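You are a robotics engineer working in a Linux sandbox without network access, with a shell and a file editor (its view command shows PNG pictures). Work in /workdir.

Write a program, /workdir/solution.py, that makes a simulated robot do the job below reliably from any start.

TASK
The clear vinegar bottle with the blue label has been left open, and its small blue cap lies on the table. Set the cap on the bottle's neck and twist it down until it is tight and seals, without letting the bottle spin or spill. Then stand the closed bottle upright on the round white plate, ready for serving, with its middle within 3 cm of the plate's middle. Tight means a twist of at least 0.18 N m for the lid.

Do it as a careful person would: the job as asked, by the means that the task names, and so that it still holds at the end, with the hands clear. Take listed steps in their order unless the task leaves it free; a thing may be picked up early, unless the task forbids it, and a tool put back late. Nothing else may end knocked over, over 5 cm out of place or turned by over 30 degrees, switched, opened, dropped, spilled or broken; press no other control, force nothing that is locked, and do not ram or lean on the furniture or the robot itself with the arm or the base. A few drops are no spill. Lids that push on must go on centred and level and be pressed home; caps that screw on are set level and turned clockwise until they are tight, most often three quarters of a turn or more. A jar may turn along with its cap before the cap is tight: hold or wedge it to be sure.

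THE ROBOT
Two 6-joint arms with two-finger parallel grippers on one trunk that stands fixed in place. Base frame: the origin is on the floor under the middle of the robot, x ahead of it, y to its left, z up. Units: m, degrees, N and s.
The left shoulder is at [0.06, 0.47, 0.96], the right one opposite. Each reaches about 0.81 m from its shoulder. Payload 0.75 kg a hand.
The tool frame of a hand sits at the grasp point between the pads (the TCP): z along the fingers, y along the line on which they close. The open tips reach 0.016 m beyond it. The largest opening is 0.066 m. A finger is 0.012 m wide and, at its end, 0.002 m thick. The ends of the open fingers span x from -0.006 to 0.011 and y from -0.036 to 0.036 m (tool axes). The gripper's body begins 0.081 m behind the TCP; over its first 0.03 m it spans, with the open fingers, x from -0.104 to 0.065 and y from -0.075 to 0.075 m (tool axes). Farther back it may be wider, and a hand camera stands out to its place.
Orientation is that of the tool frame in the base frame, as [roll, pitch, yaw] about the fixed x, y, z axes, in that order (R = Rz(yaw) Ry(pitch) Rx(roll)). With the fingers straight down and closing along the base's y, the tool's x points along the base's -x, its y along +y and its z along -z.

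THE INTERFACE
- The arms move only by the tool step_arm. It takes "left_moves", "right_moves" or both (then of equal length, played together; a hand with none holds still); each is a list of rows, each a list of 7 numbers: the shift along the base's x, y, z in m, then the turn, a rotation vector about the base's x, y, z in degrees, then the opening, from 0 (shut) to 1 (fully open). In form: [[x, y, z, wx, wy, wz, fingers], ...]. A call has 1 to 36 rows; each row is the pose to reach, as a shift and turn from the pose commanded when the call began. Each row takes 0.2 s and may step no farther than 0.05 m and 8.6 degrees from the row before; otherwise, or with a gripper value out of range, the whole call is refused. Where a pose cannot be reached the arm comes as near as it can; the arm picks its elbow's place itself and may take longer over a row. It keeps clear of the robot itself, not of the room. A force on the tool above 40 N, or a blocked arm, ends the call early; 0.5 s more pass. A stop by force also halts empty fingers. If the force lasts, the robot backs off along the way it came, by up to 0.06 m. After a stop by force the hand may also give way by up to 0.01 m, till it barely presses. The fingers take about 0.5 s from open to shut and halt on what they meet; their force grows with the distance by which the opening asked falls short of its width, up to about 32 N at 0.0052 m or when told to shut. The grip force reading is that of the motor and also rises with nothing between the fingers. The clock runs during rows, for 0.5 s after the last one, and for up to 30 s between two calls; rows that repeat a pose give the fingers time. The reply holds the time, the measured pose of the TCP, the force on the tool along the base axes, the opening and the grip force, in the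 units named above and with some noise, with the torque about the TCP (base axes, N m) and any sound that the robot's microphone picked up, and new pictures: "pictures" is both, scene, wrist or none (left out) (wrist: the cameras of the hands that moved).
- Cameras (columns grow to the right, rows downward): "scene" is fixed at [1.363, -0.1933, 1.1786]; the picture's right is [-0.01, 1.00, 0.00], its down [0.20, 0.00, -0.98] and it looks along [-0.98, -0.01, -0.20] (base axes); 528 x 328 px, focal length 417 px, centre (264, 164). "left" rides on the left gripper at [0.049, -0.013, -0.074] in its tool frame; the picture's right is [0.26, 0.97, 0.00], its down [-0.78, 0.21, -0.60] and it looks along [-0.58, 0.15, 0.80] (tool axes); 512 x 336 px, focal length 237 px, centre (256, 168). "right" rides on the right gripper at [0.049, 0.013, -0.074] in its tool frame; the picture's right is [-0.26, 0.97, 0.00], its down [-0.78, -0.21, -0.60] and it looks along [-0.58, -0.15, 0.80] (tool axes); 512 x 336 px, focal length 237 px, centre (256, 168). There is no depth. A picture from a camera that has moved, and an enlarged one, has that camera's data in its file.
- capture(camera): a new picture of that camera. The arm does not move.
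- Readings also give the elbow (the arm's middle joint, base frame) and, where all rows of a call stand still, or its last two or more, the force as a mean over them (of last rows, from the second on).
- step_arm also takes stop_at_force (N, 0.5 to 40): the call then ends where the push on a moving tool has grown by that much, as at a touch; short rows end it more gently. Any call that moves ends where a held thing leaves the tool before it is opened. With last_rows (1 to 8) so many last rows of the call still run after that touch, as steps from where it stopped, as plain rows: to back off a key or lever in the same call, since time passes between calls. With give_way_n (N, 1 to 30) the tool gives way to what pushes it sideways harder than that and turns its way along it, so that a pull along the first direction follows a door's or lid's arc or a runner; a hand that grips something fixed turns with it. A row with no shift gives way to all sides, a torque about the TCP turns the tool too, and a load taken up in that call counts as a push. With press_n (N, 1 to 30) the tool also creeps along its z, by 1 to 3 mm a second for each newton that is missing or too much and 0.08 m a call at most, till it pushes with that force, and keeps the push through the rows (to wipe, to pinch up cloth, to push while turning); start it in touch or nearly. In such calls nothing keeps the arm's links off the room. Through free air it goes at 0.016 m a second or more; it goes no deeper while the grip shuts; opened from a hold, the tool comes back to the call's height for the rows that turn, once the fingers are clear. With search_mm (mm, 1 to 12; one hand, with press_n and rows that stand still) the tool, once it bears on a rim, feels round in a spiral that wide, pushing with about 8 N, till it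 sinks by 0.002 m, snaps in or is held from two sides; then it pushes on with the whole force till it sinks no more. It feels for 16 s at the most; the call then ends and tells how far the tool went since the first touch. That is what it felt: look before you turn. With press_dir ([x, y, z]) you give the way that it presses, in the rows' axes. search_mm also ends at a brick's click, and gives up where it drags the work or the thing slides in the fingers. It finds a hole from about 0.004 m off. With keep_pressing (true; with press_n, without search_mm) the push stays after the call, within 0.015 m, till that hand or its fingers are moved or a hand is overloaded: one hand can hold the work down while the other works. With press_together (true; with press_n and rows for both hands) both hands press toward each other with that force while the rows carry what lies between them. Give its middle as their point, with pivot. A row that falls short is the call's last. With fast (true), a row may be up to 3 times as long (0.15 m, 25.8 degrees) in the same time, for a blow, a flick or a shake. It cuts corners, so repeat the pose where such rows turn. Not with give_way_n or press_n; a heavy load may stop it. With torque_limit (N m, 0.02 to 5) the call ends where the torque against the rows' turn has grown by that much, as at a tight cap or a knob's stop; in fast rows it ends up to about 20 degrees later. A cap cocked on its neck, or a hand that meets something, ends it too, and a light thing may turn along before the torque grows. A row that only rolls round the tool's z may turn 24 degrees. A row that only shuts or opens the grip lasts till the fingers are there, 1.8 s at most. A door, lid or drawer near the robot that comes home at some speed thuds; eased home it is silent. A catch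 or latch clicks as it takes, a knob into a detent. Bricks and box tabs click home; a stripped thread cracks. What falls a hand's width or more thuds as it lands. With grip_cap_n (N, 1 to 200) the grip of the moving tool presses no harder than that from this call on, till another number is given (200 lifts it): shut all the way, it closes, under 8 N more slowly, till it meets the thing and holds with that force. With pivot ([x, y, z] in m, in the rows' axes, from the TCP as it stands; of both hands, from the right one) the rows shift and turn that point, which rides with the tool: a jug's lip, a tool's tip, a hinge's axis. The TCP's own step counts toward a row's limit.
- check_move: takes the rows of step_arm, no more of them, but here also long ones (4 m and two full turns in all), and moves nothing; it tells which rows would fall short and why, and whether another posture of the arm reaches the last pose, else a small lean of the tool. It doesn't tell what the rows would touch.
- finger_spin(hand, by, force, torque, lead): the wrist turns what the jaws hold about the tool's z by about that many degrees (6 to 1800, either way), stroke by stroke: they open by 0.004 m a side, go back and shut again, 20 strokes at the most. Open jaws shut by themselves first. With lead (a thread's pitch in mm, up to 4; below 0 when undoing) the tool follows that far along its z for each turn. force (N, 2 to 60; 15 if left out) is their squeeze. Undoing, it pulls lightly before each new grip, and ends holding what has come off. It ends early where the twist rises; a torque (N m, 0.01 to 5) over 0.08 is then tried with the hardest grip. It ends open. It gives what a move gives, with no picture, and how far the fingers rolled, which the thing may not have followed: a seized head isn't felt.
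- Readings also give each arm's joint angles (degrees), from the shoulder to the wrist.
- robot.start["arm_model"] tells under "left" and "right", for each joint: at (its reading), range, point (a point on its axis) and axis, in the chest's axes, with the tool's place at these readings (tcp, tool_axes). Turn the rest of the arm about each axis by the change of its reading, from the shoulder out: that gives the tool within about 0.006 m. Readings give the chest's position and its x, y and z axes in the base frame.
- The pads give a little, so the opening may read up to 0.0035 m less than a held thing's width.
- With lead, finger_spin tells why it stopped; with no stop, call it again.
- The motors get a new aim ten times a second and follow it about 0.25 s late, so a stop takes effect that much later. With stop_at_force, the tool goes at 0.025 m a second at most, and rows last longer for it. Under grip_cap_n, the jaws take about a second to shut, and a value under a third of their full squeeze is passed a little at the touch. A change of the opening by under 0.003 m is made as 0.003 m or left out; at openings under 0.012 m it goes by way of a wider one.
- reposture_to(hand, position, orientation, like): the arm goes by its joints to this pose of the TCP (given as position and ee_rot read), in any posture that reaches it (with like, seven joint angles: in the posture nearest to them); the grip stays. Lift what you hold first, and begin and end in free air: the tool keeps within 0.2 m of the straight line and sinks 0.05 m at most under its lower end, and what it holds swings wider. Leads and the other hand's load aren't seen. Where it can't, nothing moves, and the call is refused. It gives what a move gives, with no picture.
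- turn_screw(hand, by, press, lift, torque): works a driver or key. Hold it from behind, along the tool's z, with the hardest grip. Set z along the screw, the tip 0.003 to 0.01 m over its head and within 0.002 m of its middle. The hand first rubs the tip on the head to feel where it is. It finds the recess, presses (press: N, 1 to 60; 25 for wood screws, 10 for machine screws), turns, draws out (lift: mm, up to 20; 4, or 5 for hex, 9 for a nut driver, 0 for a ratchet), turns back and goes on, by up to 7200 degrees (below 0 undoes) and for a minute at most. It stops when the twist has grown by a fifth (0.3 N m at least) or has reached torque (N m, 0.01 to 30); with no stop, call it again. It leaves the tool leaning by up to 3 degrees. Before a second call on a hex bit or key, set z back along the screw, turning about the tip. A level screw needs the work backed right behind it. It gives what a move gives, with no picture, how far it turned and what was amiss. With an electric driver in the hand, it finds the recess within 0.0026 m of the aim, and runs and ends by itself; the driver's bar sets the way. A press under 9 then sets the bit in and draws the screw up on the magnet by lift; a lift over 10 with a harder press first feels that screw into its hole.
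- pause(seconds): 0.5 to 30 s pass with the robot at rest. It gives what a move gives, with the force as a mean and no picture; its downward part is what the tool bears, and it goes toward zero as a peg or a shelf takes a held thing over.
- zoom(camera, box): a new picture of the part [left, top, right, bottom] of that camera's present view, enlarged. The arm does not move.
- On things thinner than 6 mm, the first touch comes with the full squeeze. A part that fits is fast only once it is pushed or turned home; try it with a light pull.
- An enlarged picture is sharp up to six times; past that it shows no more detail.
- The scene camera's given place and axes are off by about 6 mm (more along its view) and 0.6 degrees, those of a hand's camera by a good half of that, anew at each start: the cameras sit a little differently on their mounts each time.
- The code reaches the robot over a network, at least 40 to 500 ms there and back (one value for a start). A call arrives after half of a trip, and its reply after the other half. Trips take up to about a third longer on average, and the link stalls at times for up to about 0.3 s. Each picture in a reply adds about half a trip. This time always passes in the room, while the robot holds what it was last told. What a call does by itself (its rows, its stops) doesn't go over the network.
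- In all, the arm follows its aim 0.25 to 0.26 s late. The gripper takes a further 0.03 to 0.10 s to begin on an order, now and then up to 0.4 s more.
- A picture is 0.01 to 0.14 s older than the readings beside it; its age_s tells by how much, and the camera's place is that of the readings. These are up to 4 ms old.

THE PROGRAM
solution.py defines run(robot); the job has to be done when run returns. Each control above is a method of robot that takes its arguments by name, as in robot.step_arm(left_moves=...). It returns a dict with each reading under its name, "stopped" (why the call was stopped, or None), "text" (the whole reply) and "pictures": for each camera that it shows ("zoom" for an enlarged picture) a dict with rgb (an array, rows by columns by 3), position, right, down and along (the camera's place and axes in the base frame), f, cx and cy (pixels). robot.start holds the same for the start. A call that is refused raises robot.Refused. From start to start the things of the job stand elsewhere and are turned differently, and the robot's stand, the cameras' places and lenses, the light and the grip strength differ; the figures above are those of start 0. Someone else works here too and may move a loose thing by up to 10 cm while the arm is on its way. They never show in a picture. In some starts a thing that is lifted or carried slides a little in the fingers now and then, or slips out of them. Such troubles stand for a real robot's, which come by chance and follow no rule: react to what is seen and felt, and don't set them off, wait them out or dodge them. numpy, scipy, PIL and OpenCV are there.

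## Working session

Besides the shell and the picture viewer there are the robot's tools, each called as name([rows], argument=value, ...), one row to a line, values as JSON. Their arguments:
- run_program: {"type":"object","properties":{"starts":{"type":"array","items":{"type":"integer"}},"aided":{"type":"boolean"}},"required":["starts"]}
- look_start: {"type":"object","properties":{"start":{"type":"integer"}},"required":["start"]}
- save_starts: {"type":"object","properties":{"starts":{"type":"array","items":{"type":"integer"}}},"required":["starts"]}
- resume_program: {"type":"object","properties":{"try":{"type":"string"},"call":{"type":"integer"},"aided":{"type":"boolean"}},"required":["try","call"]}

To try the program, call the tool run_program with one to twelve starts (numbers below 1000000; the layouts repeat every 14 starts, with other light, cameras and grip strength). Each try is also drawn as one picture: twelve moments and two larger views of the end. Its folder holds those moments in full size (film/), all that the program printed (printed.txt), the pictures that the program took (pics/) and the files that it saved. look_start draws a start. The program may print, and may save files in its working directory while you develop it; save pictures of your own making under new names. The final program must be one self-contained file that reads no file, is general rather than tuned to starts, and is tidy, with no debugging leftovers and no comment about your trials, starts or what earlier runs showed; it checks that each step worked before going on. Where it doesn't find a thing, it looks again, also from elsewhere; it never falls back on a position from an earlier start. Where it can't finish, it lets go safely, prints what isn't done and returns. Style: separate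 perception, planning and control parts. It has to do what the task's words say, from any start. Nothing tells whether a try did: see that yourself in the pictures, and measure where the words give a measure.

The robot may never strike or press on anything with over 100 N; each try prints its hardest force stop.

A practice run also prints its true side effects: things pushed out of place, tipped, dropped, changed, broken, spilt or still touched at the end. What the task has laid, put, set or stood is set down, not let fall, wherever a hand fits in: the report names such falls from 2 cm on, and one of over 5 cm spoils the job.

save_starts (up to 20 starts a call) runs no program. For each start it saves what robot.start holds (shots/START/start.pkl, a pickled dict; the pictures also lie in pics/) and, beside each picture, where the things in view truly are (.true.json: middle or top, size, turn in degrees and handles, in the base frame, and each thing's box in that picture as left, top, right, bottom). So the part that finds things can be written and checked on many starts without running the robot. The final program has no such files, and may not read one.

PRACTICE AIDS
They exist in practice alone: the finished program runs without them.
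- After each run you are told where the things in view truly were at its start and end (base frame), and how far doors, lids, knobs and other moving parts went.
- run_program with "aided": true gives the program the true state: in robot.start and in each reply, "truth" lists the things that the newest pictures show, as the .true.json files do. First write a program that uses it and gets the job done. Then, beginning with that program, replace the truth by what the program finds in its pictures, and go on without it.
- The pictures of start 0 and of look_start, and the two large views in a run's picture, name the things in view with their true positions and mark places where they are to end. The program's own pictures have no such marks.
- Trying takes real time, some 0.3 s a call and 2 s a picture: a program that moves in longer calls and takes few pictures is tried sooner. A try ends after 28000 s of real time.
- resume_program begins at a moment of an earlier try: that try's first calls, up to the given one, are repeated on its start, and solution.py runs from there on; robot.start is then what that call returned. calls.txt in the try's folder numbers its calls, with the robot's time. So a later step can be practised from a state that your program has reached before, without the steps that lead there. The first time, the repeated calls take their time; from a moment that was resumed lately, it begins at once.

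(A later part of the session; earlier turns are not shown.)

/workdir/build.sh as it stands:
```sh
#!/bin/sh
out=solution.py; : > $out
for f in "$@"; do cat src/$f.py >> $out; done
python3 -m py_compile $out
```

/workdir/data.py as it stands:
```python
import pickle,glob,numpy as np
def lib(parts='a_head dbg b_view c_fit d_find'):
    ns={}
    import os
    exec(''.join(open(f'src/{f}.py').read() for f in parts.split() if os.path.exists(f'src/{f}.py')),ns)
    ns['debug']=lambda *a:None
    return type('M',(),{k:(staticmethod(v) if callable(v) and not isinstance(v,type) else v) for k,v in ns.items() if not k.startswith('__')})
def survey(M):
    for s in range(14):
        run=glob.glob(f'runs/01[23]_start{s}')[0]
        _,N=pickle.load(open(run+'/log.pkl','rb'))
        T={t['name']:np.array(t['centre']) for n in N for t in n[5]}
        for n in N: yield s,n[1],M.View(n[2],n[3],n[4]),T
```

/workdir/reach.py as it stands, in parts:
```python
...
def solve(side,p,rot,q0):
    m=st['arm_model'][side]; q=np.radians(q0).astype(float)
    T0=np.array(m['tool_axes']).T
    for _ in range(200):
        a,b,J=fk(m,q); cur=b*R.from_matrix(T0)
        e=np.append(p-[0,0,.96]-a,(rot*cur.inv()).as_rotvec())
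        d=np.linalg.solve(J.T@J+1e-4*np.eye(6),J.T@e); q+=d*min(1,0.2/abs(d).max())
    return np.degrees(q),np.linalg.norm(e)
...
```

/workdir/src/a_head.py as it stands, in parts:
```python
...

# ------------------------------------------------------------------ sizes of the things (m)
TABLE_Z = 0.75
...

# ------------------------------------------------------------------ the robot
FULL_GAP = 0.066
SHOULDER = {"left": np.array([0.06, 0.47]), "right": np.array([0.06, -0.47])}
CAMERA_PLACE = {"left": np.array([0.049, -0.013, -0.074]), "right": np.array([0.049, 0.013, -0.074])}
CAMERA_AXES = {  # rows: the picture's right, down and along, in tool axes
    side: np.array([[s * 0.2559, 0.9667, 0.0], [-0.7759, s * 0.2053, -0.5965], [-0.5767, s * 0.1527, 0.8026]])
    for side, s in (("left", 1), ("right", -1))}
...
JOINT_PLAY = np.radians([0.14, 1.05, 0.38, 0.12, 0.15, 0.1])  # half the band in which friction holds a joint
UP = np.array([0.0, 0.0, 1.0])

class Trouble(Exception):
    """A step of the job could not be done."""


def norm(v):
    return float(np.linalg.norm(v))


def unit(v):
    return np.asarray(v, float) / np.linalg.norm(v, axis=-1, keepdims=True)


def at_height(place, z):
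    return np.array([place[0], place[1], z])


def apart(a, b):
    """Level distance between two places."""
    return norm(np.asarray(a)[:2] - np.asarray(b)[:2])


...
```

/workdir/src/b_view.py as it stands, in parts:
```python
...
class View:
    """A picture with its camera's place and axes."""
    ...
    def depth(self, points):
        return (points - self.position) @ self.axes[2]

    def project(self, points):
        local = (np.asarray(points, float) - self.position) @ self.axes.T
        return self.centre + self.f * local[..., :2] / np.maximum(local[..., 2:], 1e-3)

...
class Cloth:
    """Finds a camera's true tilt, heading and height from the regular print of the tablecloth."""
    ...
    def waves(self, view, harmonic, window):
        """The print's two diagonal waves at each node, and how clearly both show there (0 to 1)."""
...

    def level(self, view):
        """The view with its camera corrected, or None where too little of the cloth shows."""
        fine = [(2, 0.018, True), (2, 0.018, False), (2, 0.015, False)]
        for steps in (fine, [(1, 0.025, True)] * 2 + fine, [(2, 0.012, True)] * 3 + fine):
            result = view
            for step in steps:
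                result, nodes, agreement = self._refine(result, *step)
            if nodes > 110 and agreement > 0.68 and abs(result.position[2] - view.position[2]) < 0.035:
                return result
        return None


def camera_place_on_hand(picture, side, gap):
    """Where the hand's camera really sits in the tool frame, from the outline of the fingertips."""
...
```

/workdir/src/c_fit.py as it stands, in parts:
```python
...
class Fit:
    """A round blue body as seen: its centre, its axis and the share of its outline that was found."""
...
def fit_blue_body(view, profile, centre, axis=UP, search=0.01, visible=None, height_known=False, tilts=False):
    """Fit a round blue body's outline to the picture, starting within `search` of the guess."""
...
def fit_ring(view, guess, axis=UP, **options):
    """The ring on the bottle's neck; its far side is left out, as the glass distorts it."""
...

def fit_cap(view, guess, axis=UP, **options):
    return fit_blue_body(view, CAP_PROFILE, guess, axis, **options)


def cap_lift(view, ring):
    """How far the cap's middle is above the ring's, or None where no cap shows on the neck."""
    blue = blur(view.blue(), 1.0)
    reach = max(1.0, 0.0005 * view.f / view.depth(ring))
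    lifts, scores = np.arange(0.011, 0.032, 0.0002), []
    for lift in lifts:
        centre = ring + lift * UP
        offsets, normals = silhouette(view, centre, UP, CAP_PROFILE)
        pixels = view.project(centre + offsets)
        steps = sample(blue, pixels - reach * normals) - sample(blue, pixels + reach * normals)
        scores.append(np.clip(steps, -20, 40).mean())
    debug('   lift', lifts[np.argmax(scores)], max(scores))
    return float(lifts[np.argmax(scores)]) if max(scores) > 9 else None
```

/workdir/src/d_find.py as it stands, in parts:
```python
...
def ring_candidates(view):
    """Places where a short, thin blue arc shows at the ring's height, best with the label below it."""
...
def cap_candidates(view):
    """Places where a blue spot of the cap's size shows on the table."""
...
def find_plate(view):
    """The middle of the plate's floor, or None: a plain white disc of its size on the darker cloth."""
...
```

```bash
cd /workdir; python3 - <<'EOF'
s=open('src/a_head.py').read()
a=s.index('# ------------------------------------------------------------------ sizes'); b=s.index('# ------------------------------------------------------------------ the robot')
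s=s[:a]+'''# ------------------------------------------------------------------ the things (m)
TABLE_Z = 0.75
CLOTH_WAVES = np.array([20.0, 21.25])  # repeats of the print per metre, along x and y
CAP_RADIUS, CAP_HEIGHT = 0.0156, 0.018
CAP_PROFILE = ((CAP_RADIUS, -0.0088), (CAP_RADIUS, 0.0076), (0.0145, 0.0089))  # radius, height
RING_PROFILE = ((CAP_RADIUS, -0.002), (CAP_RADIUS, 0.002))  # the blue ring under the bottle's thread
CAPPED_PROFILE = ((CAP_RADIUS, -0.002), (CAP_RADIUS, 0.0195), (0.0145, 0.0208))  # ring and cap as one
RING_HEIGHT, LABEL_HEIGHTS = 0.2155, (0.02, 0.118)  # over the bottle's foot
ON_RIM, SEATED, SCREWED_DOWN = 0.0265, 0.015, 0.012  # the cap's middle over the ring's
NECK_RADIUS, BOTTLE_RADIUS = 0.013, 0.033
PLATE_RADIUS, PLATE_RIM, PLATE_FLOOR = 0.099, 0.02, 0.009
TIGHT, TWIST_AIM = 0.18, 0.27  # N m; far more would spin the bottle in the fingers
TWIST_PER_DEGREE = 0.0135  # once the cap bears on its seal

'''+s[b:]
s=s.replace('''class Trouble(Exception):
    """A step of the job could not be done."""
''','''class Trouble(Exception):
    """The job cannot go on."""


class Setback(Trouble):
    """A step failed, but may be tried again."""
''')
s=s.replace('''    return norm(np.asarray(a)[:2] - np.asarray(b)[:2])
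''','''    return np.linalg.norm(np.asarray(a)[..., :2] - np.asarray(b)[..., :2], axis=-1)
''')
open('src/a_head.py','w').write(s)

s=open('src/c_fit.py').read()
s=s.replace('np.arange(0.011, 0.032, 0.0002)','np.arange(0.0095, 0.032, 0.0002)')
s=s.replace('''def fit_cap(view''','''def fit_top(view, guess, capped, **options):
    """The ring's place, on the open or on the capped bottle."""
    return fit_blue_body(view, CAPPED_PROFILE, guess, **options) if capped else fit_ring(view, guess, **options)


def fit_cap(view''')
open('src/c_fit.py','w').write(s)

s=open('src/b_view.py').read()
s=s.replace('''    def level(self, view):''','''    def extent(self, views):
        """The corners of a box on the table that these views show to be covered by the cloth."""
        clear = np.max([self.waves(view, 2, 0.015)[1] for view in views], axis=0) > 0.5
        if clear.sum() < 300:
            raise Trouble("the tablecloth is not to be seen")
        return np.percentile(self.nodes[clear][:, :2], [0.5, 99.5], axis=0)

    def level(self, view):''')
open('src/b_view.py','w').write(s)
EOF
cat > src/e_plan.py <<'EOF'
# ================================================================== PLANNING
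NECK_GRIP = np.array([0.0165, 0.0, 0.003])  # the ring in the tool frame of a hand that holds the neck
CAP_GRIP = np.array([0.001, 0.0, 0.012])  # the cap's middle in the tool frame
LEVEL_REACH, UPRIGHT_REACH = 0.745, 0.455  # how far a hand works well, lying level or over the bottle
SAFE_Z = 1.06  # a hand that points down passes over the bottle at this height


def bearing(origin, place):
    return float(np.degrees(np.arctan2(place[1] - origin[1], place[0] - origin[0])))


def pointing_down(heading):
    return Rotation.from_euler("ZY", [heading, 180], degrees=True)


def pointing_level(side, place):
    """A level hand with its camera on top, turned out of the arm's plane to keep the wrist off its limits."""
    aside = 12 + 200 * max(0.0, 0.5 - apart(SHOULDER[side], place))
    heading = bearing(SHOULDER[side], place) + (aside if side == "left" else -aside)
    return Rotation.from_euler("ZYZ", [heading, 90, 180], degrees=True)


def within_reach(place, reach):
    """The place, drawn toward the right shoulder as far as needed."""
    shoulder = at_height(SHOULDER["right"], place[2])
    return shoulder + (place - shoulder) * min(1.0, reach / apart(place, shoulder))


def watching(point):
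    """A pose of the right hand in which its camera shows the point, clear of the fingers."""
    shoulder, distance = SHOULDER["right"], apart(SHOULDER["right"], point)
    position = at_height(shoulder + (point[:2] - shoulder) * np.clip(distance - 0.12, 0.25, 0.42) / distance, 1.14)
    slope = np.degrees(np.arctan2(apart(position, point) + 0.06, position[2] + 0.06 - point[2]))
    return position, Rotation.from_euler("ZYZ", [bearing(shoulder, point), 180 - np.clip(slope - 19, 0, 42), -15],
                                         degrees=True)


def room_for_cap(bottle, cap):
    """The space left for the right hand at the cap beside the bottle and the left hand on it."""
    ahead = pointing_level("left", bottle).apply(UP)[:2]
    return min(apart(bottle[:2] - behind * ahead, cap) - needed
               for behind, needed in ((0.0, 0.155), (0.1, 0.2), (0.2, 0.17)))


def room_on_table(place, plate, area):
    """The space left between a bottle standing here and the plate or the cloth's edge."""
    return min(apart(place, plate) - PLATE_RADIUS - BOTTLE_RADIUS - 0.02,
               np.min(place[:2] - area[0]) - 0.065, np.min(area[1] - place[:2]) - 0.065)


def best_spot(bottle, cap, plate, area):
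    """Where to stand the bottle: clear of the cap while that lies on the table, else close to the right arm."""
    def cost(spot):
        from_left, from_right = apart(spot, SHOULDER["left"]), apart(spot, SHOULDER["right"])
        margins = [room_on_table(spot, plate, area), LEVEL_REACH - 0.04 - from_left, from_left - 0.42,
                   from_right - 0.38, UPRIGHT_REACH - from_right if cap is None else room_for_cap(spot, cap) - 0.012]
        return apart(spot, bottle) + from_right - 30 * np.minimum(margins, 0).sum()

    x, y = np.meshgrid(np.arange(area[0][0], area[1][0], 0.01), np.arange(-0.3, 0.2, 0.01))
    return min(np.stack([x.ravel(), y.ravel()], axis=1), key=cost)


def carry_path(start, goal, obstacles):
    """Places for the bottle's foot: low, but higher near an obstacle (a place and its radius)."""
    places = np.linspace(start[:2], goal[:2], int(apart(start, goal) / 0.05) + 2)
    return [at_height(place, TABLE_Z + (0.04 if any(apart(place, middle) < radius + BOTTLE_RADIUS + 0.045
                                                    for middle, radius in obstacles) else 0.018))
            for place in places]


EOF
cat > src/f_hand.py <<'EOF'
# ================================================================== CONTROL
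class Rig:
    """The robot with its latest readings."""

    def __init__(self, robot):
        self.robot, self.readings, self.cloth = robot, dict(robot.start), Cloth()
        self.scene, self.left, self.right = SceneCamera(self), Hand(self, "left"), Hand(self, "right")

    def call(self, control, **arguments):
        try:
            reply = getattr(self.robot, control)(**arguments)
        except self.robot.Refused as refusal:
            raise Setback(f"the robot refused a move ({refusal})") from refusal
        self.readings.update(reply)
        record(control, arguments, reply)
        return reply


class Camera:
    """What all cameras share; view() gives a picture the camera's true place."""

    def __init__(self, rig, name):
        self.rig, self.name = rig, name

    def capture(self):
        return self.rig.call("capture", camera=self.name)["pictures"][self.name]

    def zoom(self, view, point, half_size):
        """An enlarged picture of what lies within half_size of a point."""
        half = np.clip(view.f * half_size / view.depth(point), view.size[1] / 12, view.size[1] / 2.2)
        half = half * view.size / view.size[1]
        middle = np.clip(view.project(point), half, view.size - half)
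        box = [int(round(v)) for v in (*(middle - half), *(middle + half))]
        return View(self.rig.call("zoom", camera=self.name, box=box)["pictures"]["zoom"], view.position, view.axes)


class SceneCamera(Camera):
    def __init__(self, rig):
        super().__init__(rig, "scene")
        self.levelled = None

    def look(self):
        view = View(self.capture())
        self.levelled = self.levelled or self.rig.cloth.level(view)
        return View(view.picture, self.levelled.position, self.levelled.axes) if self.levelled else view


class Hand(Camera):
    """One arm. Its poses are the readings, corrected by what its camera has seen."""

    def __init__(self, rig, side):
        super().__init__(rig, side)
        self.model = rig.robot.start["arm_model"][side]
        self.camera_place = CAMERA_PLACE[side]
        self.tilt, self.offset = Rotation.identity(), np.zeros(3)  # the readings' errors
        self.slack = np.zeros(6)  # how far each joint's command leads the joint
        self.opening, self.lies_level, self.levelled = 1.0, False, False

    def read(self, name):
        return self.rig.readings[f"{self.name}_{name}"]

    @property
    def swing(self):
        return Rotation.from_rotvec(unit(self.model["axis"][0]) * self.read("joint angles")[0], degrees=True)

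    @property
    def turn_error(self):
        """The error of the orientation reading, which swings round with the arm."""
        return self.swing * self.tilt * self.swing.inv()

    @property
    def read_rotation(self):
        return Rotation.from_euler("xyz", self.read("ee_rot"), degrees=True)

    @property
    def rotation(self):
        return self.turn_error * self.read_rotation

    @property
    def position(self):
        return self.read("position") + self.offset

    @property
    def wrist(self):
        return self.read("joint angles")[-1]

    @property
    def twist(self):
        """The torque that resists a clockwise roll, the wrist's own friction included."""
        return -float(self.read_rotation.apply(UP) @ self.read("torque"))

    def holds(self, radius):
        return self.opening == 0 and abs(self.read("finger_gap") + 0.001 - 2 * radius) < 0.0065

    def to_base(self, point):
        return self.position + self.rotation.apply(point)

    def to_tool(self, point):
        return self.rotation.inv().apply(point - self.position)

    # -------------------------------------------------------------- seeing
    def calibrate(self):
        """Find the camera's place on the hand; the fingers have to be open."""
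        picture = self.capture()
        place, score = camera_place_on_hand(picture, self.name, self.read("finger_gap"))
        debug('calibrate', self.name, place, score)
        if score > 0.12:
            self.camera_place = place
        return self.look(picture)

    def view(self, picture):
        return View(picture, self.to_base(self.camera_place), CAMERA_AXES[self.name] @ self.rotation.as_matrix().T)

    def look(self, picture=None):
        """A new picture; where it shows the cloth, the hand's pose is corrected by it."""
        picture = picture or self.capture()
        level = self.rig.cloth.level(self.view(picture))
        if level is not None:
            rotation = Rotation.from_matrix(level.axes.T @ CAMERA_AXES[self.name])
            self.tilt = self.swing.inv() * rotation * self.read_rotation.inv() * self.swing
            self.offset[2] += level.position[2] - self.to_base(self.camera_place)[2]
            self.levelled = True
        debug('  look', self.name, None if level is None else np.degrees(self.tilt.as_rotvec()).round(1), self.offset * 1000)
        return self.view(picture)

    # -------------------------------------------------------------- moving
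    def jacobian(self):
        """The tool's shift and turn for a turn of each of the six joints."""
        model, angles = self.model, self.read("joint angles")
        turn, shift, axes, points = Rotation.identity(), np.zeros(3), [], []
        for axis, point, at, angle in zip(model["axis"], model["point"], model["at"], angles):
            if any(axis):
                axes.append(turn.apply(unit(axis)))
                points.append(turn.apply(point) + shift)
                turn = turn * Rotation.from_rotvec(unit(axis) * np.radians(angle - at))
                shift = points[-1] - turn.apply(point)
        tcp = turn.apply(model["tcp"]) + shift
        return np.vstack([np.cross(axes, tcp - np.array(points)).T, np.transpose(axes)])

    def in_joints(self, motion):
        jacobian = self.jacobian()
        return np.linalg.solve(jacobian.T @ jacobian + 1e-5 * np.eye(6), jacobian.T @ motion)

    def motion_to(self, position, rotation):
        """The shift (m) and turn (radians) that lead to a pose."""
        return np.append(position - self.position, self.turn_error.inv().apply((rotation * self.rotation.inv()).as_rotvec()))

    def step(self, motions, **options):
        """Run these rows and keep track of the joints' slack. Only a press may end in a stop."""
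        position, rotation = self.position, self.rotation
        rows = [[*map(float, m[:3]), *map(float, np.degrees(m[3:])), float(self.opening)] for m in motions]
        reply = self.rig.call("step_arm", **{f"{self.name}_moves": rows}, **options)
        went = -self.motion_to(position, rotation)
        moved = self.in_joints(went)
        held = np.clip(self.slack + self.in_joints(motions[-1] - went), -JOINT_PLAY, JOINT_PLAY)
        self.slack = np.where(abs(moved) > np.radians(0.15), np.sign(moved) * JOINT_PLAY, held)
        if reply["stopped"]:
            debug('STOP', reply['stopped'])
            self.slack = np.zeros(6)
            if "press_n" not in options:
                raise Setback(f"the {self.name} hand was stopped ({reply['stopped']})")

    def move(self, position, rotation=None, speed=0.15):
        """Go straight to a pose, first taking up the slack of the joints that have to turn."""
        motion = self.motion_to(position, self.rotation if rotation is None else rotation)
        wanted = self.in_joints(motion)
        lead = self.jacobian() @ np.where(abs(wanted) > np.radians(0.06), np.sign(wanted) * JOINT_PLAY - self.slack, 0)
        count = int(np.clip(np.ceil(max(7 * norm(motion[:3]) / speed, norm(motion[3:]) / 0.085)), 1, 34))
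        ramp = np.arange(1, count + 1) / count
        ramp = 0.3 * ramp + 0.7 * (1 - np.cos(np.pi * ramp)) / 2
        self.step([lead] + [lead + k * motion for k in ramp] + [lead + motion])
        debug('  move', self.name, position, 'err', ((self.position - position) * 1000).round(1), np.degrees(self.motion_to(position, rotation or self.rotation)[3:]).round(1), self.read('contact_force'), self.read('joint angles'))

    def settle(self, position, rotation, tolerance, tries=4, speed=0.15):
        """Move, and correct until the readings agree."""
        for _ in range(tries):
            self.move(position, rotation, speed)
            error = self.motion_to(position, rotation)
            if norm(error[:3]) < tolerance and norm(error[3:]) < 10 * tolerance:
                return

    def roll(self, degrees, per_row=20.0, **options):
        """Turn the wrist alone; clockwise from above for a hand that points down."""
        turn = np.append(np.zeros(3), self.read_rotation.apply(UP) * np.radians(degrees))
        count = int(abs(degrees) / per_row) + 1
        self.step([turn * (k + 1) / count for k in range(count)], **options)

    def grip(self, gap):
        self.opening = gap / FULL_GAP
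        self.step([np.zeros(6)] * 3)

    def rise(self):
        """Lift a hand that points down over the height of the bottle, and unwind its wrist."""
        if self.position[2] < SAFE_Z - 0.015:
            self.move(at_height(self.position, min(self.position[2] + 0.06, SAFE_Z)))
        if self.position[2] < SAFE_Z - 0.015:
            self.settle(within_reach(at_height(self.position, SAFE_Z), 0.49), self.rotation, 0.015)
        if abs(self.wrist) > 95:
            self.roll(self.read("joint angles")[0] - self.wrist)

    def take_posture(self, level):
        """Change, high over the table, between pointing down and lying level with the camera on top."""
        if level == self.lies_level:
            return
        place = np.array([0.3, 0.2 if self.name == "left" else -0.2, 1.18])
        self.move(place)
        rotation = pointing_level(self.name, place) if level else pointing_down(0)
        angles = (rotation * Rotation.from_euler("y", -2, degrees=True)).as_euler("xyz", degrees=True)
        self.rig.call("reposture_to", hand=self.name, position=place.tolist(), orientation=angles.tolist(),
                      like=[50, 10, 0, 130, -150, 60, 0] if level else [50, 0, 0, 80, 0, 100, 50])
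        self.tilt, self.offset, self.slack = Rotation.identity(), np.zeros(3), np.zeros(6)
        self.lies_level, self.levelled = level, False


EOF
cat > src/g_job.py <<'EOF'
class Scout:
    """Looks for things with the scene camera and, from one place after another, with the right hand's."""

    LOOKOUTS = ((0.36, -0.12), (0.36, 0.14), (0.52, -0.1), (0.52, 0.14), (0.42, -0.33), (0.27, -0.05))

    def __init__(self, rig):
        self.rig = rig

    def watch(self, point):
        """Aim the right hand's camera at a point."""
        hand, (position, rotation) = self.rig.right, watching(point)
        motion = hand.motion_to(position, rotation)
        if norm(motion[:3]) > 0.04 or norm(motion[3:]) > 0.15:
            hand.rise()
            hand.move(position, rotation)
        return hand

    def search(self, name, detect, z, near=None):
        """The first place that detect(camera, view) gives; `near` is where the right hand looks first."""
        first = [] if near is None else [near]
        for lookout in (*first, None, *self.LOOKOUTS):
            camera = self.rig.scene if lookout is None else self.watch(at_height(lookout, z))
            place = detect(camera, camera.look())
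            if place is not None:
                debug('FOUND', name, camera.name, place, truth(self.rig))
                return place
        raise Trouble(f"the {name} is nowhere to be seen")

    @staticmethod
    def confirm(camera, view, candidates, fit_body, least):
        """The first candidate whose outline holds in an enlarged picture."""
        for place in candidates:
            fit = fit_body(camera.zoom(view, place, 0.035), place, search=0.008, height_known=True)
            debug('   confirm', fit.centre, fit.support)
            if fit.support > least:
                return fit.centre
        return None

    def ring(self, near=None):
        return self.search("bottle", lambda camera, view: self.confirm(
            camera, view, ring_candidates(view), fit_ring, 0.55), TABLE_Z + RING_HEIGHT, near)

    def cap(self, near=None):
        return self.search("cap", lambda camera, view: self.confirm(
            camera, view, cap_candidates(view), fit_cap, 0.6), TABLE_Z, near)

    def plate(self, near=None):
        return self.search("plate", lambda camera, view: find_plate(view), TABLE_Z, near)

    def top(self, ring, capped):
        """The ring's place as the right hand sees it, given a near guess with the right height."""
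        hand = self.watch(ring)
        fit = fit_top(hand.zoom(hand.look(), ring, 0.055), ring, capped, search=0.04, height_known=True)
        debug('TOP', fit.centre, fit.support, truth(self.rig))
        return fit.centre if fit.support > 0.45 else None


class Bottle:
    """Handles the bottle by its neck, with a hand that lies level."""

    def __init__(self):
        self.ring, self.hand, self.in_hand = None, None, NECK_GRIP
        self.capped, self.lifted = False, False

    @property
    def held(self):
        return self.hand is not None and self.hand.holds(NECK_RADIUS)

    def sight(self, search):
        """Update the ring's place from the hand's own camera."""
        fit = fit_top(self.hand.look(), self.ring, self.capped, search=search)
        debug('ring', fit.centre, fit.support, (self.hand.to_tool(fit.centre) * 1000).round(1), truth(self.hand.rig))
        if fit.support < 0.4 or abs(fit.centre[2] - self.ring[2]) > 0.03:
            raise Setback("the bottle's neck is not where it was")
        self.ring = fit.centre

    def grasp(self, hand):
        """Come at the standing bottle in short steps, looking after each, and take its neck."""
        self.hand, self.lifted = hand, False
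        hand.take_posture(level=True)
        hand.grip(FULL_GAP)
        rotation, height = pointing_level(hand.name, self.ring), self.ring[2]
        for back, rise, search in ((0.16, 0.1, 0.05), (0.13, 0.04, 0.025), (0.085, 0.03, 0.015), (0.04, 0.012, 0.012)):
            stand_off = at_height(self.ring, height + rise) - rotation.apply(NECK_GRIP + back * UP)
            if apart(stand_off, hand.position) > 0.08:
                hand.move(at_height(stand_off, hand.position[2]), rotation)
            hand.settle(stand_off, rotation, 0.007, tries=2)
            self.sight(search)
        self.close_in(rotation)

    def close_in(self, rotation):
        for _ in range(5):
            self.hand.settle(self.ring - rotation.apply(NECK_GRIP), rotation, 0.0018, speed=0.06)
            self.sight(0.008)
            if norm(self.hand.to_tool(self.ring) - NECK_GRIP) < 0.0025:
                break
        self.hand.grip(0.034)
        self.hand.grip(0.0)
        self.in_hand = self.hand.to_tool(self.ring)
        self.check_grip()

    def check_grip(self):
        """See where the neck sits in the fingers; gives how far it has slid down."""
        if not self.held:
            raise Setback("the bottle is not in the fingers")
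        self.ring = self.hand.to_base(self.in_hand)
        self.sight(0.022)
        self.in_hand = self.hand.to_tool(self.ring)
        return NECK_GRIP[0] - self.in_hand[0]

    def hover(self, foot):
        """Hold the bottle with its foot at this place; gives how far it has slid down."""
        self.lifted = True
        rotation = pointing_level(self.hand.name, foot)
        self.hand.settle(foot + RING_HEIGHT * UP - rotation.apply(self.in_hand), rotation, 0.005, speed=0.07)
        return self.check_grip()

    def carry(self, path, is_free):
        """Follow the path; a bottle that slides is stood down at the next free place and taken anew."""
        for foot in path:
            if self.hover(foot) > 0.005 and not self.capped:
                self.hover(foot)
                if is_free(foot):
                    self.stand_upright()
                    self.hover(foot)

    def set_down(self, floor):
        """Lower the bottle until the hand sinks no more."""
        hand, rotation, stalls = self.hand, self.hand.rotation, 0
        place = hand.position

        def foot_height():
            return hand.to_base(self.in_hand)[2] - RING_HEIGHT - floor

        while stalls < 2:
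            if foot_height() < -0.025:
                raise Setback("the bottle found nothing to stand on")
            before = hand.position[2]
            hand.move(at_height(place, before - max(0.007, foot_height() - 0.012)), rotation, speed=0.03)
            stalls = stalls + 1 if before - hand.position[2] < 0.0025 else 0
        debug('DOWN', foot_height(), truth(hand.rig))
        self.check_grip()
        if foot_height() > 0.014:
            raise Setback("something is under the bottle")
        self.lifted = False

    def loosen(self):
        """Open gently, so that a leaning bottle rights itself without rocking."""
        self.hand.grip(0.031)
        self.hand.grip(FULL_GAP)

    def stand_upright(self):
        """Set the bottle on the table, let it right itself and take it anew."""
        if self.lifted:
            self.set_down(TABLE_Z)
        self.loosen()
        self.sight(0.012)
        self.close_in(pointing_level(self.hand.name, self.ring))

    def leave(self):
        """Open the hand and draw it back and up."""
        hand, self.hand = self.hand, None
        if hand.opening < 1:
            hand.grip(0.031)
            hand.grip(FULL_GAP)
        hand.move(hand.to_base(-0.045 * UP) + 0.012 * UP, speed=0.08)
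        hand.move(at_height(hand.to_base(-0.03 * UP), 1.16))


class Cap:
    """Handles the cap with the right hand, while the left holds the bottle and watches from the side."""

    WOUND, WRIST_END = -155.0, 155.0

    def __init__(self, rig, bottle):
        self.hand, self.helper, self.bottle = rig.right, rig.left, bottle
        self.place, self.in_hand = None, CAP_GRIP
        self.friction, self.tight = 0.0, False

    @property
    def held(self):
        return self.hand.holds(CAP_RADIUS) and not self.hand.lies_level

    def upright(self):
        """The hand's present heading, with the fingers straight down."""
        return pointing_down(bearing(self.hand.rotation.apply([1, 0, 0]), (0, 0)))

    def close_in(self, steps, rotation, sight):
        """Come down on the cap, looking after each step, and take it; sight(view, search) gives its fit."""
        hand = self.hand
        for rise, search in steps + ((0.0, 0.006),) * 5:
            hand.settle(self.place + rise * UP - rotation.apply(CAP_GRIP), rotation, 0.0015 + rise / 12,
                        tries=2 if rise else 4, speed=0.06 + rise)
            fit = sight(hand.look(), search)
            debug('cap', fit.centre, fit.support, (hand.to_tool(fit.centre) * 1000).round(1), truth(hand.rig))
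            if fit.support < 0.4:
                raise Setback("the cap is not where it was")
            self.place = fit.centre
            if norm(hand.to_tool(self.place) - CAP_GRIP) < 0.002:
                break
        hand.grip(0.04)
        hand.grip(0.0)
        self.in_hand = hand.to_tool(self.place)
        if not self.held:
            raise Setback("the fingers missed the cap")

    def pick(self):
        hand, rotation = self.hand, pointing_down(0 if self.place[0] > 0.31 else 70)
        hand.grip(FULL_GAP)
        hand.move(within_reach(at_height(self.place, SAFE_Z), 0.49), rotation)
        self.close_in(((0.14, 0.02), (0.07, 0.012), (0.025, 0.008)), rotation,
                      lambda view, search: fit_cap(view, self.place, search=search))
        hand.move(hand.position + 0.035 * UP, rotation, speed=0.06)
        self.check_grip()

    def check_grip(self):
        hand = self.hand
        if not self.held:
            raise Setback("the cap is not in the fingers")
        guess = hand.to_base(self.in_hand)
        fit = fit_cap(hand.look(), guess, -hand.rotation.apply(UP), search=0.008)
        debug('CAP IN HAND', (hand.to_tool(fit.centre) * 1000).round(1), fit.support, hand.read('finger_gap'), truth(hand.rig))
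        if fit.support > 0.3:
            self.in_hand = hand.to_tool(fit.centre)

    def put_down(self, spot):
        hand, rotation = self.hand, pointing_down(0)
        hand.rise()
        hand.move(within_reach(at_height(spot, SAFE_Z), 0.49), rotation)
        self.place = at_height(spot, TABLE_Z + CAP_HEIGHT / 2)
        hand.settle(self.place + 0.025 * UP - rotation.apply(self.in_hand), rotation, 0.005)
        hand.settle(self.place - 0.002 * UP - rotation.apply(self.in_hand), rotation, 0.003, tries=2, speed=0.04)
        hand.grip(FULL_GAP)
        hand.rise()

    def wind_wrist(self):
        """Turn the wrist back for a long stroke, and feel its own friction on the way forward."""
        self.hand.roll(self.WOUND - 9 - self.hand.wrist)
        felt = []
        for _ in range(3):
            self.hand.roll(3.0)
            felt.append(self.hand.twist)
        self.friction = float(np.clip(np.mean(felt), 0.0, 0.2))
        debug('friction', felt)

    def side_view(self):
        """An enlarged picture of the neck from the left hand, and the ring's place in it."""
        if not self.bottle.held:
            raise Setback("the bottle is not in the fingers")
        ring = self.helper.to_base(self.bottle.in_hand)
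        view = self.helper.zoom(self.helper.look(), ring + 0.018 * UP, 0.03)
        fit = fit_ring(view, ring, search=0.003)
        debug('  side', fit.centre, fit.support, truth(self.hand.rig))
        return view, fit.centre if fit.support > 0.4 else ring

    def align(self):
        """Bring the cap just over the bottle's mouth."""
        hand, hover = self.hand, (ON_RIM + 0.005) * UP
        ring = self.helper.to_base(self.bottle.in_hand)
        hand.move(ring + hover + 0.04 * UP - CAP_GRIP * [0, 0, -1], self.upright())
        self.wind_wrist()
        self.check_grip()
        rotation = self.upright()
        hand.settle(ring + hover + 0.015 * UP - rotation.apply(self.in_hand), rotation, 0.004)
        frame_gap = np.zeros(3)  # between the two hands' reckoning
        for attempt in range(8):
            hand.settle(ring + hover + frame_gap - rotation.apply(self.in_hand), rotation, 0.0015, tries=3, speed=0.05)
            view, ring = self.side_view()
            fit = fit_cap(view, hand.to_base(self.in_hand) - frame_gap, search=0.012)
            miss = fit.centre - ring - hover
            debug('ALIGN', (miss * 1000).round(1), fit.support, (frame_gap * 1000).round(1))
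            if fit.support < 0.3:
                frame_gap = frame_gap - 0.002 * UP
                continue
            frame_gap = hand.to_base(self.in_hand) - fit.centre
            if norm(miss[:2]) < 0.0015 + 0.0003 * attempt and miss[2] < 0.003:
                return
        raise Setback("the cap could not be lined up with the neck")

    def seat(self):
        self.align()
        self.hand.step([np.zeros(6)] * 10, press_n=6, search_mm=4)
        lift = cap_lift(*self.side_view())
        if lift is None or lift > SEATED + 0.003:
            raise Setback("the cap did not drop onto the neck")
        self.bottle.capped = True

    def take_again(self):
        """Take the cap on the neck with the wrist wound back."""
        hand = self.hand
        hand.grip(FULL_GAP)
        hand.rise()
        ring = self.helper.to_base(self.bottle.in_hand)
        hand.move(at_height(ring, SAFE_Z), self.upright())
        self.wind_wrist()
        self.place = ring + SCREWED_DOWN * UP

        def sight(view, search):
            fit = fit_top(view, self.place - SCREWED_DOWN * UP, True, search=search)
            return Fit(fit.centre + SCREWED_DOWN * UP, UP, fit.support)

        self.close_in(((0.04, 0.02),), self.upright(), sight)

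    def screw(self):
        """Turn clockwise, in ever smaller steps as the twist grows; gives the angle and the last twist."""
        hand, felt, turned, bearing_since = self.hand, [0.0], 0.0, None
        while turned < 1100:
            if not self.held or hand.wrist > self.WRIST_END:
                self.take_again()
            angle = float(np.clip(0.75 * (TWIST_AIM - felt[-1]) / TWIST_PER_DEGREE, 1.5, 14))
            hand.roll(angle, per_row=7.0, press_n=5)
            turned += angle
            felt.append(hand.twist - self.friction)
            twist = np.mean(felt[-2:])
            debug('turn', round(turned), round(felt[-1], 2), hand.position, hand.wrist, hand.read('finger_gap'))
            if twist < 0.1:
                bearing_since = None
            elif bearing_since is None:
                bearing_since = turned
            if twist > TWIST_AIM or (bearing_since and turned - bearing_since > 30):
                return turned, twist
        return turned, 0.0

    def tighten(self):
        turned, twist = self.screw()
        lift = cap_lift(*self.side_view())
        debug('SCREWED', turned, twist, lift)
        if lift is None or lift > SCREWED_DOWN + 0.0017:
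            self.hand.roll(self.WOUND - 10 - self.hand.wrist, per_row=8.0)
            self.bottle.capped = False
            raise Setback("the cap did not take the thread")
        if twist < TIGHT + 0.02:
            raise Setback("the cap did not come tight")
        self.tight = True
        self.hand.grip(FULL_GAP)
        self.hand.rise()


class Job:
    """The steps of the task, each checked, and the way back from a setback."""

    def __init__(self, robot):
        self.rig = Rig(robot)
        self.left, self.right = self.rig.left, self.rig.right
        self.scout, self.bottle = Scout(self.rig), Bottle()
        self.cap = Cap(self.rig, self.bottle)
        self.area = self.plate = None

    def survey(self):
        self.left.move(np.array([0.26, 0.28, 1.15]), pointing_down(-20))
        self.right.move(np.array([0.3, -0.2, 1.14]), pointing_down(0))
        self.area = self.rig.cloth.extent([self.left.calibrate(), self.right.calibrate(), self.rig.scene.look()])
        debug('AREA', self.area)

    def move_bottle(self, cap):
        """Stand the bottle clear of the cap's place or, with no such place, where the cap is to go on."""
        self.plate = self.scout.plate() if not self.right.lies_level else self.plate
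        spot = best_spot(self.bottle.ring, cap, self.plate, self.area)
        debug('SPOT', spot)
        obstacles = [(self.plate, PLATE_RADIUS)] + ([] if cap is None else [(cap, CAP_RADIUS)])
        self.bottle.carry(carry_path(self.bottle.ring, spot, obstacles),
                          lambda place: room_on_table(place, self.plate, self.area) > -0.01
                          and (cap is None or apart(place, cap) > 0.07))

    def register(self):
        """Make the left hand's reckoning agree with the right's on where the held bottle is."""
        seen = self.scout.top(self.bottle.ring, self.bottle.capped)
        if seen is not None:
            self.left.offset[:2] += (seen - self.bottle.ring)[:2]
            self.bottle.ring = self.left.to_base(self.bottle.in_hand)
        return seen is not None

    def fetch_bottle(self):
        """The right hand brings a bottle that stands too far off for the left."""
        self.plate, cap = self.scout.plate(), self.scout.cap()
        self.bottle.grasp(self.right)
        self.move_bottle(cap)
        self.bottle.set_down(TABLE_Z)
        self.bottle.leave()
        self.right.take_posture(level=False)

    def hold_bottle(self):
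        if self.bottle.held:
            self.bottle.check_grip()
            return
        if not self.bottle.capped:
            self.bottle.ring = self.scout.ring(self.scout.ring())
        if apart(self.bottle.ring, SHOULDER["left"]) > LEVEL_REACH:
            self.fetch_bottle()
            self.bottle.ring = self.scout.ring(self.bottle.ring)
        self.bottle.grasp(self.left)
        self.register()

    def take_cap(self):
        self.cap.place = self.scout.cap(self.scout.cap())
        if room_for_cap(self.bottle.ring, self.cap.place) < 0:
            self.move_bottle(self.cap.place)
            self.bottle.set_down(TABLE_Z)
            self.register()
            self.cap.place = self.scout.cap(self.cap.place)
        if room_for_cap(self.bottle.ring, self.cap.place) < -0.012:
            raise Setback("the cap lies too near the bottle")
        self.cap.pick()

    def close_bottle(self):
        self.hold_bottle()
        if not self.bottle.capped:
            if not self.cap.held:
                self.take_cap()
            if self.bottle.lifted or apart(self.bottle.ring, SHOULDER["right"]) > UPRIGHT_REACH + 0.025:
                self.right.rise()
                self.scout.watch(self.bottle.ring)
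                self.move_bottle(None)
            self.bottle.stand_upright()
            self.cap.check_grip()
            self.register()
            self.cap.seat()
        self.cap.tighten()

    def off_plate(self):
        """How far the held bottle is from the plate's middle, by a fresh look at both."""
        self.plate = self.scout.plate(self.bottle.ring)
        self.register()
        debug('OFF PLATE', (self.bottle.ring - self.plate)[:2] * 1000, truth(self.rig))
        return apart(self.bottle.ring, self.plate)

    def serve_bottle(self):
        bottle = self.bottle
        self.hold_bottle()
        self.plate = self.scout.plate()
        self.scout.watch(self.plate + RING_HEIGHT * UP)
        for _ in range(5):
            bottle.carry(carry_path(bottle.ring, self.plate, [(self.plate, 1.0)]), lambda place: False)
            if self.off_plate() < 0.012:
                bottle.set_down(self.plate[2])
                if self.off_plate() < 0.018:
                    break
        else:
            raise Setback("the bottle did not come to the plate's middle")
        bottle.leave()
        self.plate = self.scout.plate(bottle.ring)
        seen = self.scout.top(at_height(bottle.ring, self.plate[2] + RING_HEIGHT), capped=True)
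        if seen is None:
            raise Setback("the bottle is not seen standing on the plate")
        bottle.ring = seen
        if apart(seen, self.plate) > 0.024:
            raise Setback("the bottle stands off the plate's middle")

    def recover(self):
        """Bring both hands to a state from which the job can go on."""
        bottle = self.bottle
        if not self.right.lies_level:
            if bottle.capped or not self.cap.held:
                self.right.grip(FULL_GAP)
            self.right.rise()
        if bottle.hand is self.right and bottle.held and bottle.lifted:
            bottle.set_down(TABLE_Z)
        if bottle.hand is self.right or (bottle.hand and not bottle.held):
            bottle.leave()
        self.right.take_posture(level=False)

    def let_go(self):
        pass

    def do(self):
        self.survey()
        for _ in range(8):
            try:
                if not self.cap.tight:
                    self.close_bottle()
                self.serve_bottle()
                return
            except Setback as setback:
                print(f"Trying again: {setback}.")
                self.recover()
        raise Trouble("too many setbacks")


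def run(robot):
    job = Job(robot)
    try:
        job.do()
        print("Done: the cap is tight and the bottle stands on the plate.")
    except Trouble as trouble:
        job.let_go()
        print(f"Not done: {trouble}.")
    finally:  # debug
        dump()  # debug
EOF
cat > src/dbg.py <<'EOF'
import pickle
LOG, NOTES, LINES = [], [], []
def debug(*a):
    with np.printoptions(precision=4 , suppress=True, linewidth=250):
        LINES.append(' '.join([f'[{len(LOG)}]'] + [str(np.round(x, 4) if isinstance(x, (np.ndarray, float)) else x) for x in a]))
def record(control, arguments, reply):
    LOG.append((control, arguments, reply))
def truth(rig):
    return ' '.join(f"{t['name'][:3]}{t['centre']}t{t['tilt']}y{t['yaw']:.0f}" for t in rig.readings.get('truth', []) if t['name'][:3] in ('lid', 'vin', 'sid')).replace(', ', ',')
def note(*a):
    NOTES.append((len(LOG), *a))
def dump():
    pickle.dump((LOG, NOTES), open('log.pkl', 'wb'))
    open('debug.txt', 'w').write('\n'.join(LINES) + '\n')


EOF
echo './build.sh a_head dbg b_view c_fit d_find e_plan f_hand g_job' > dev.sh; chmod +x dev.sh; ./dev.sh; python3 - <<'EOF'
from data import *
M=lib('a_head dbg b_view c_fit d_find e_plan')
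p,r=M.watching(np.array([0.4,0.2,0.76])); print(p,(M.CAMERA_AXES['right']@r.as_matrix().T).round(2))
import time
t=time.time();print(M.best_spot(np.array([.518,-.2,.96]),np.array([.44,-.2,.76]),np.array([.416,.072,.76]),np.array([[.275,-.5],[.62,.45]])),time.time()-t)
print(M.best_spot(np.array([.518,-.2,.96]),None,np.array([.416,.072,.76]),np.array([[.275,-.5],[.62,.45]])))
EOF
```

```text
[ 0.25006241 -0.09546525  1.14      ] [[-0.89  0.45 -0.  ]
 [ 0.23  0.46  0.86]
 [ 0.39  0.77 -0.51]]
[ 0.345 -0.06 ] 0.09334659576416016
[ 0.355 -0.17 ]
```

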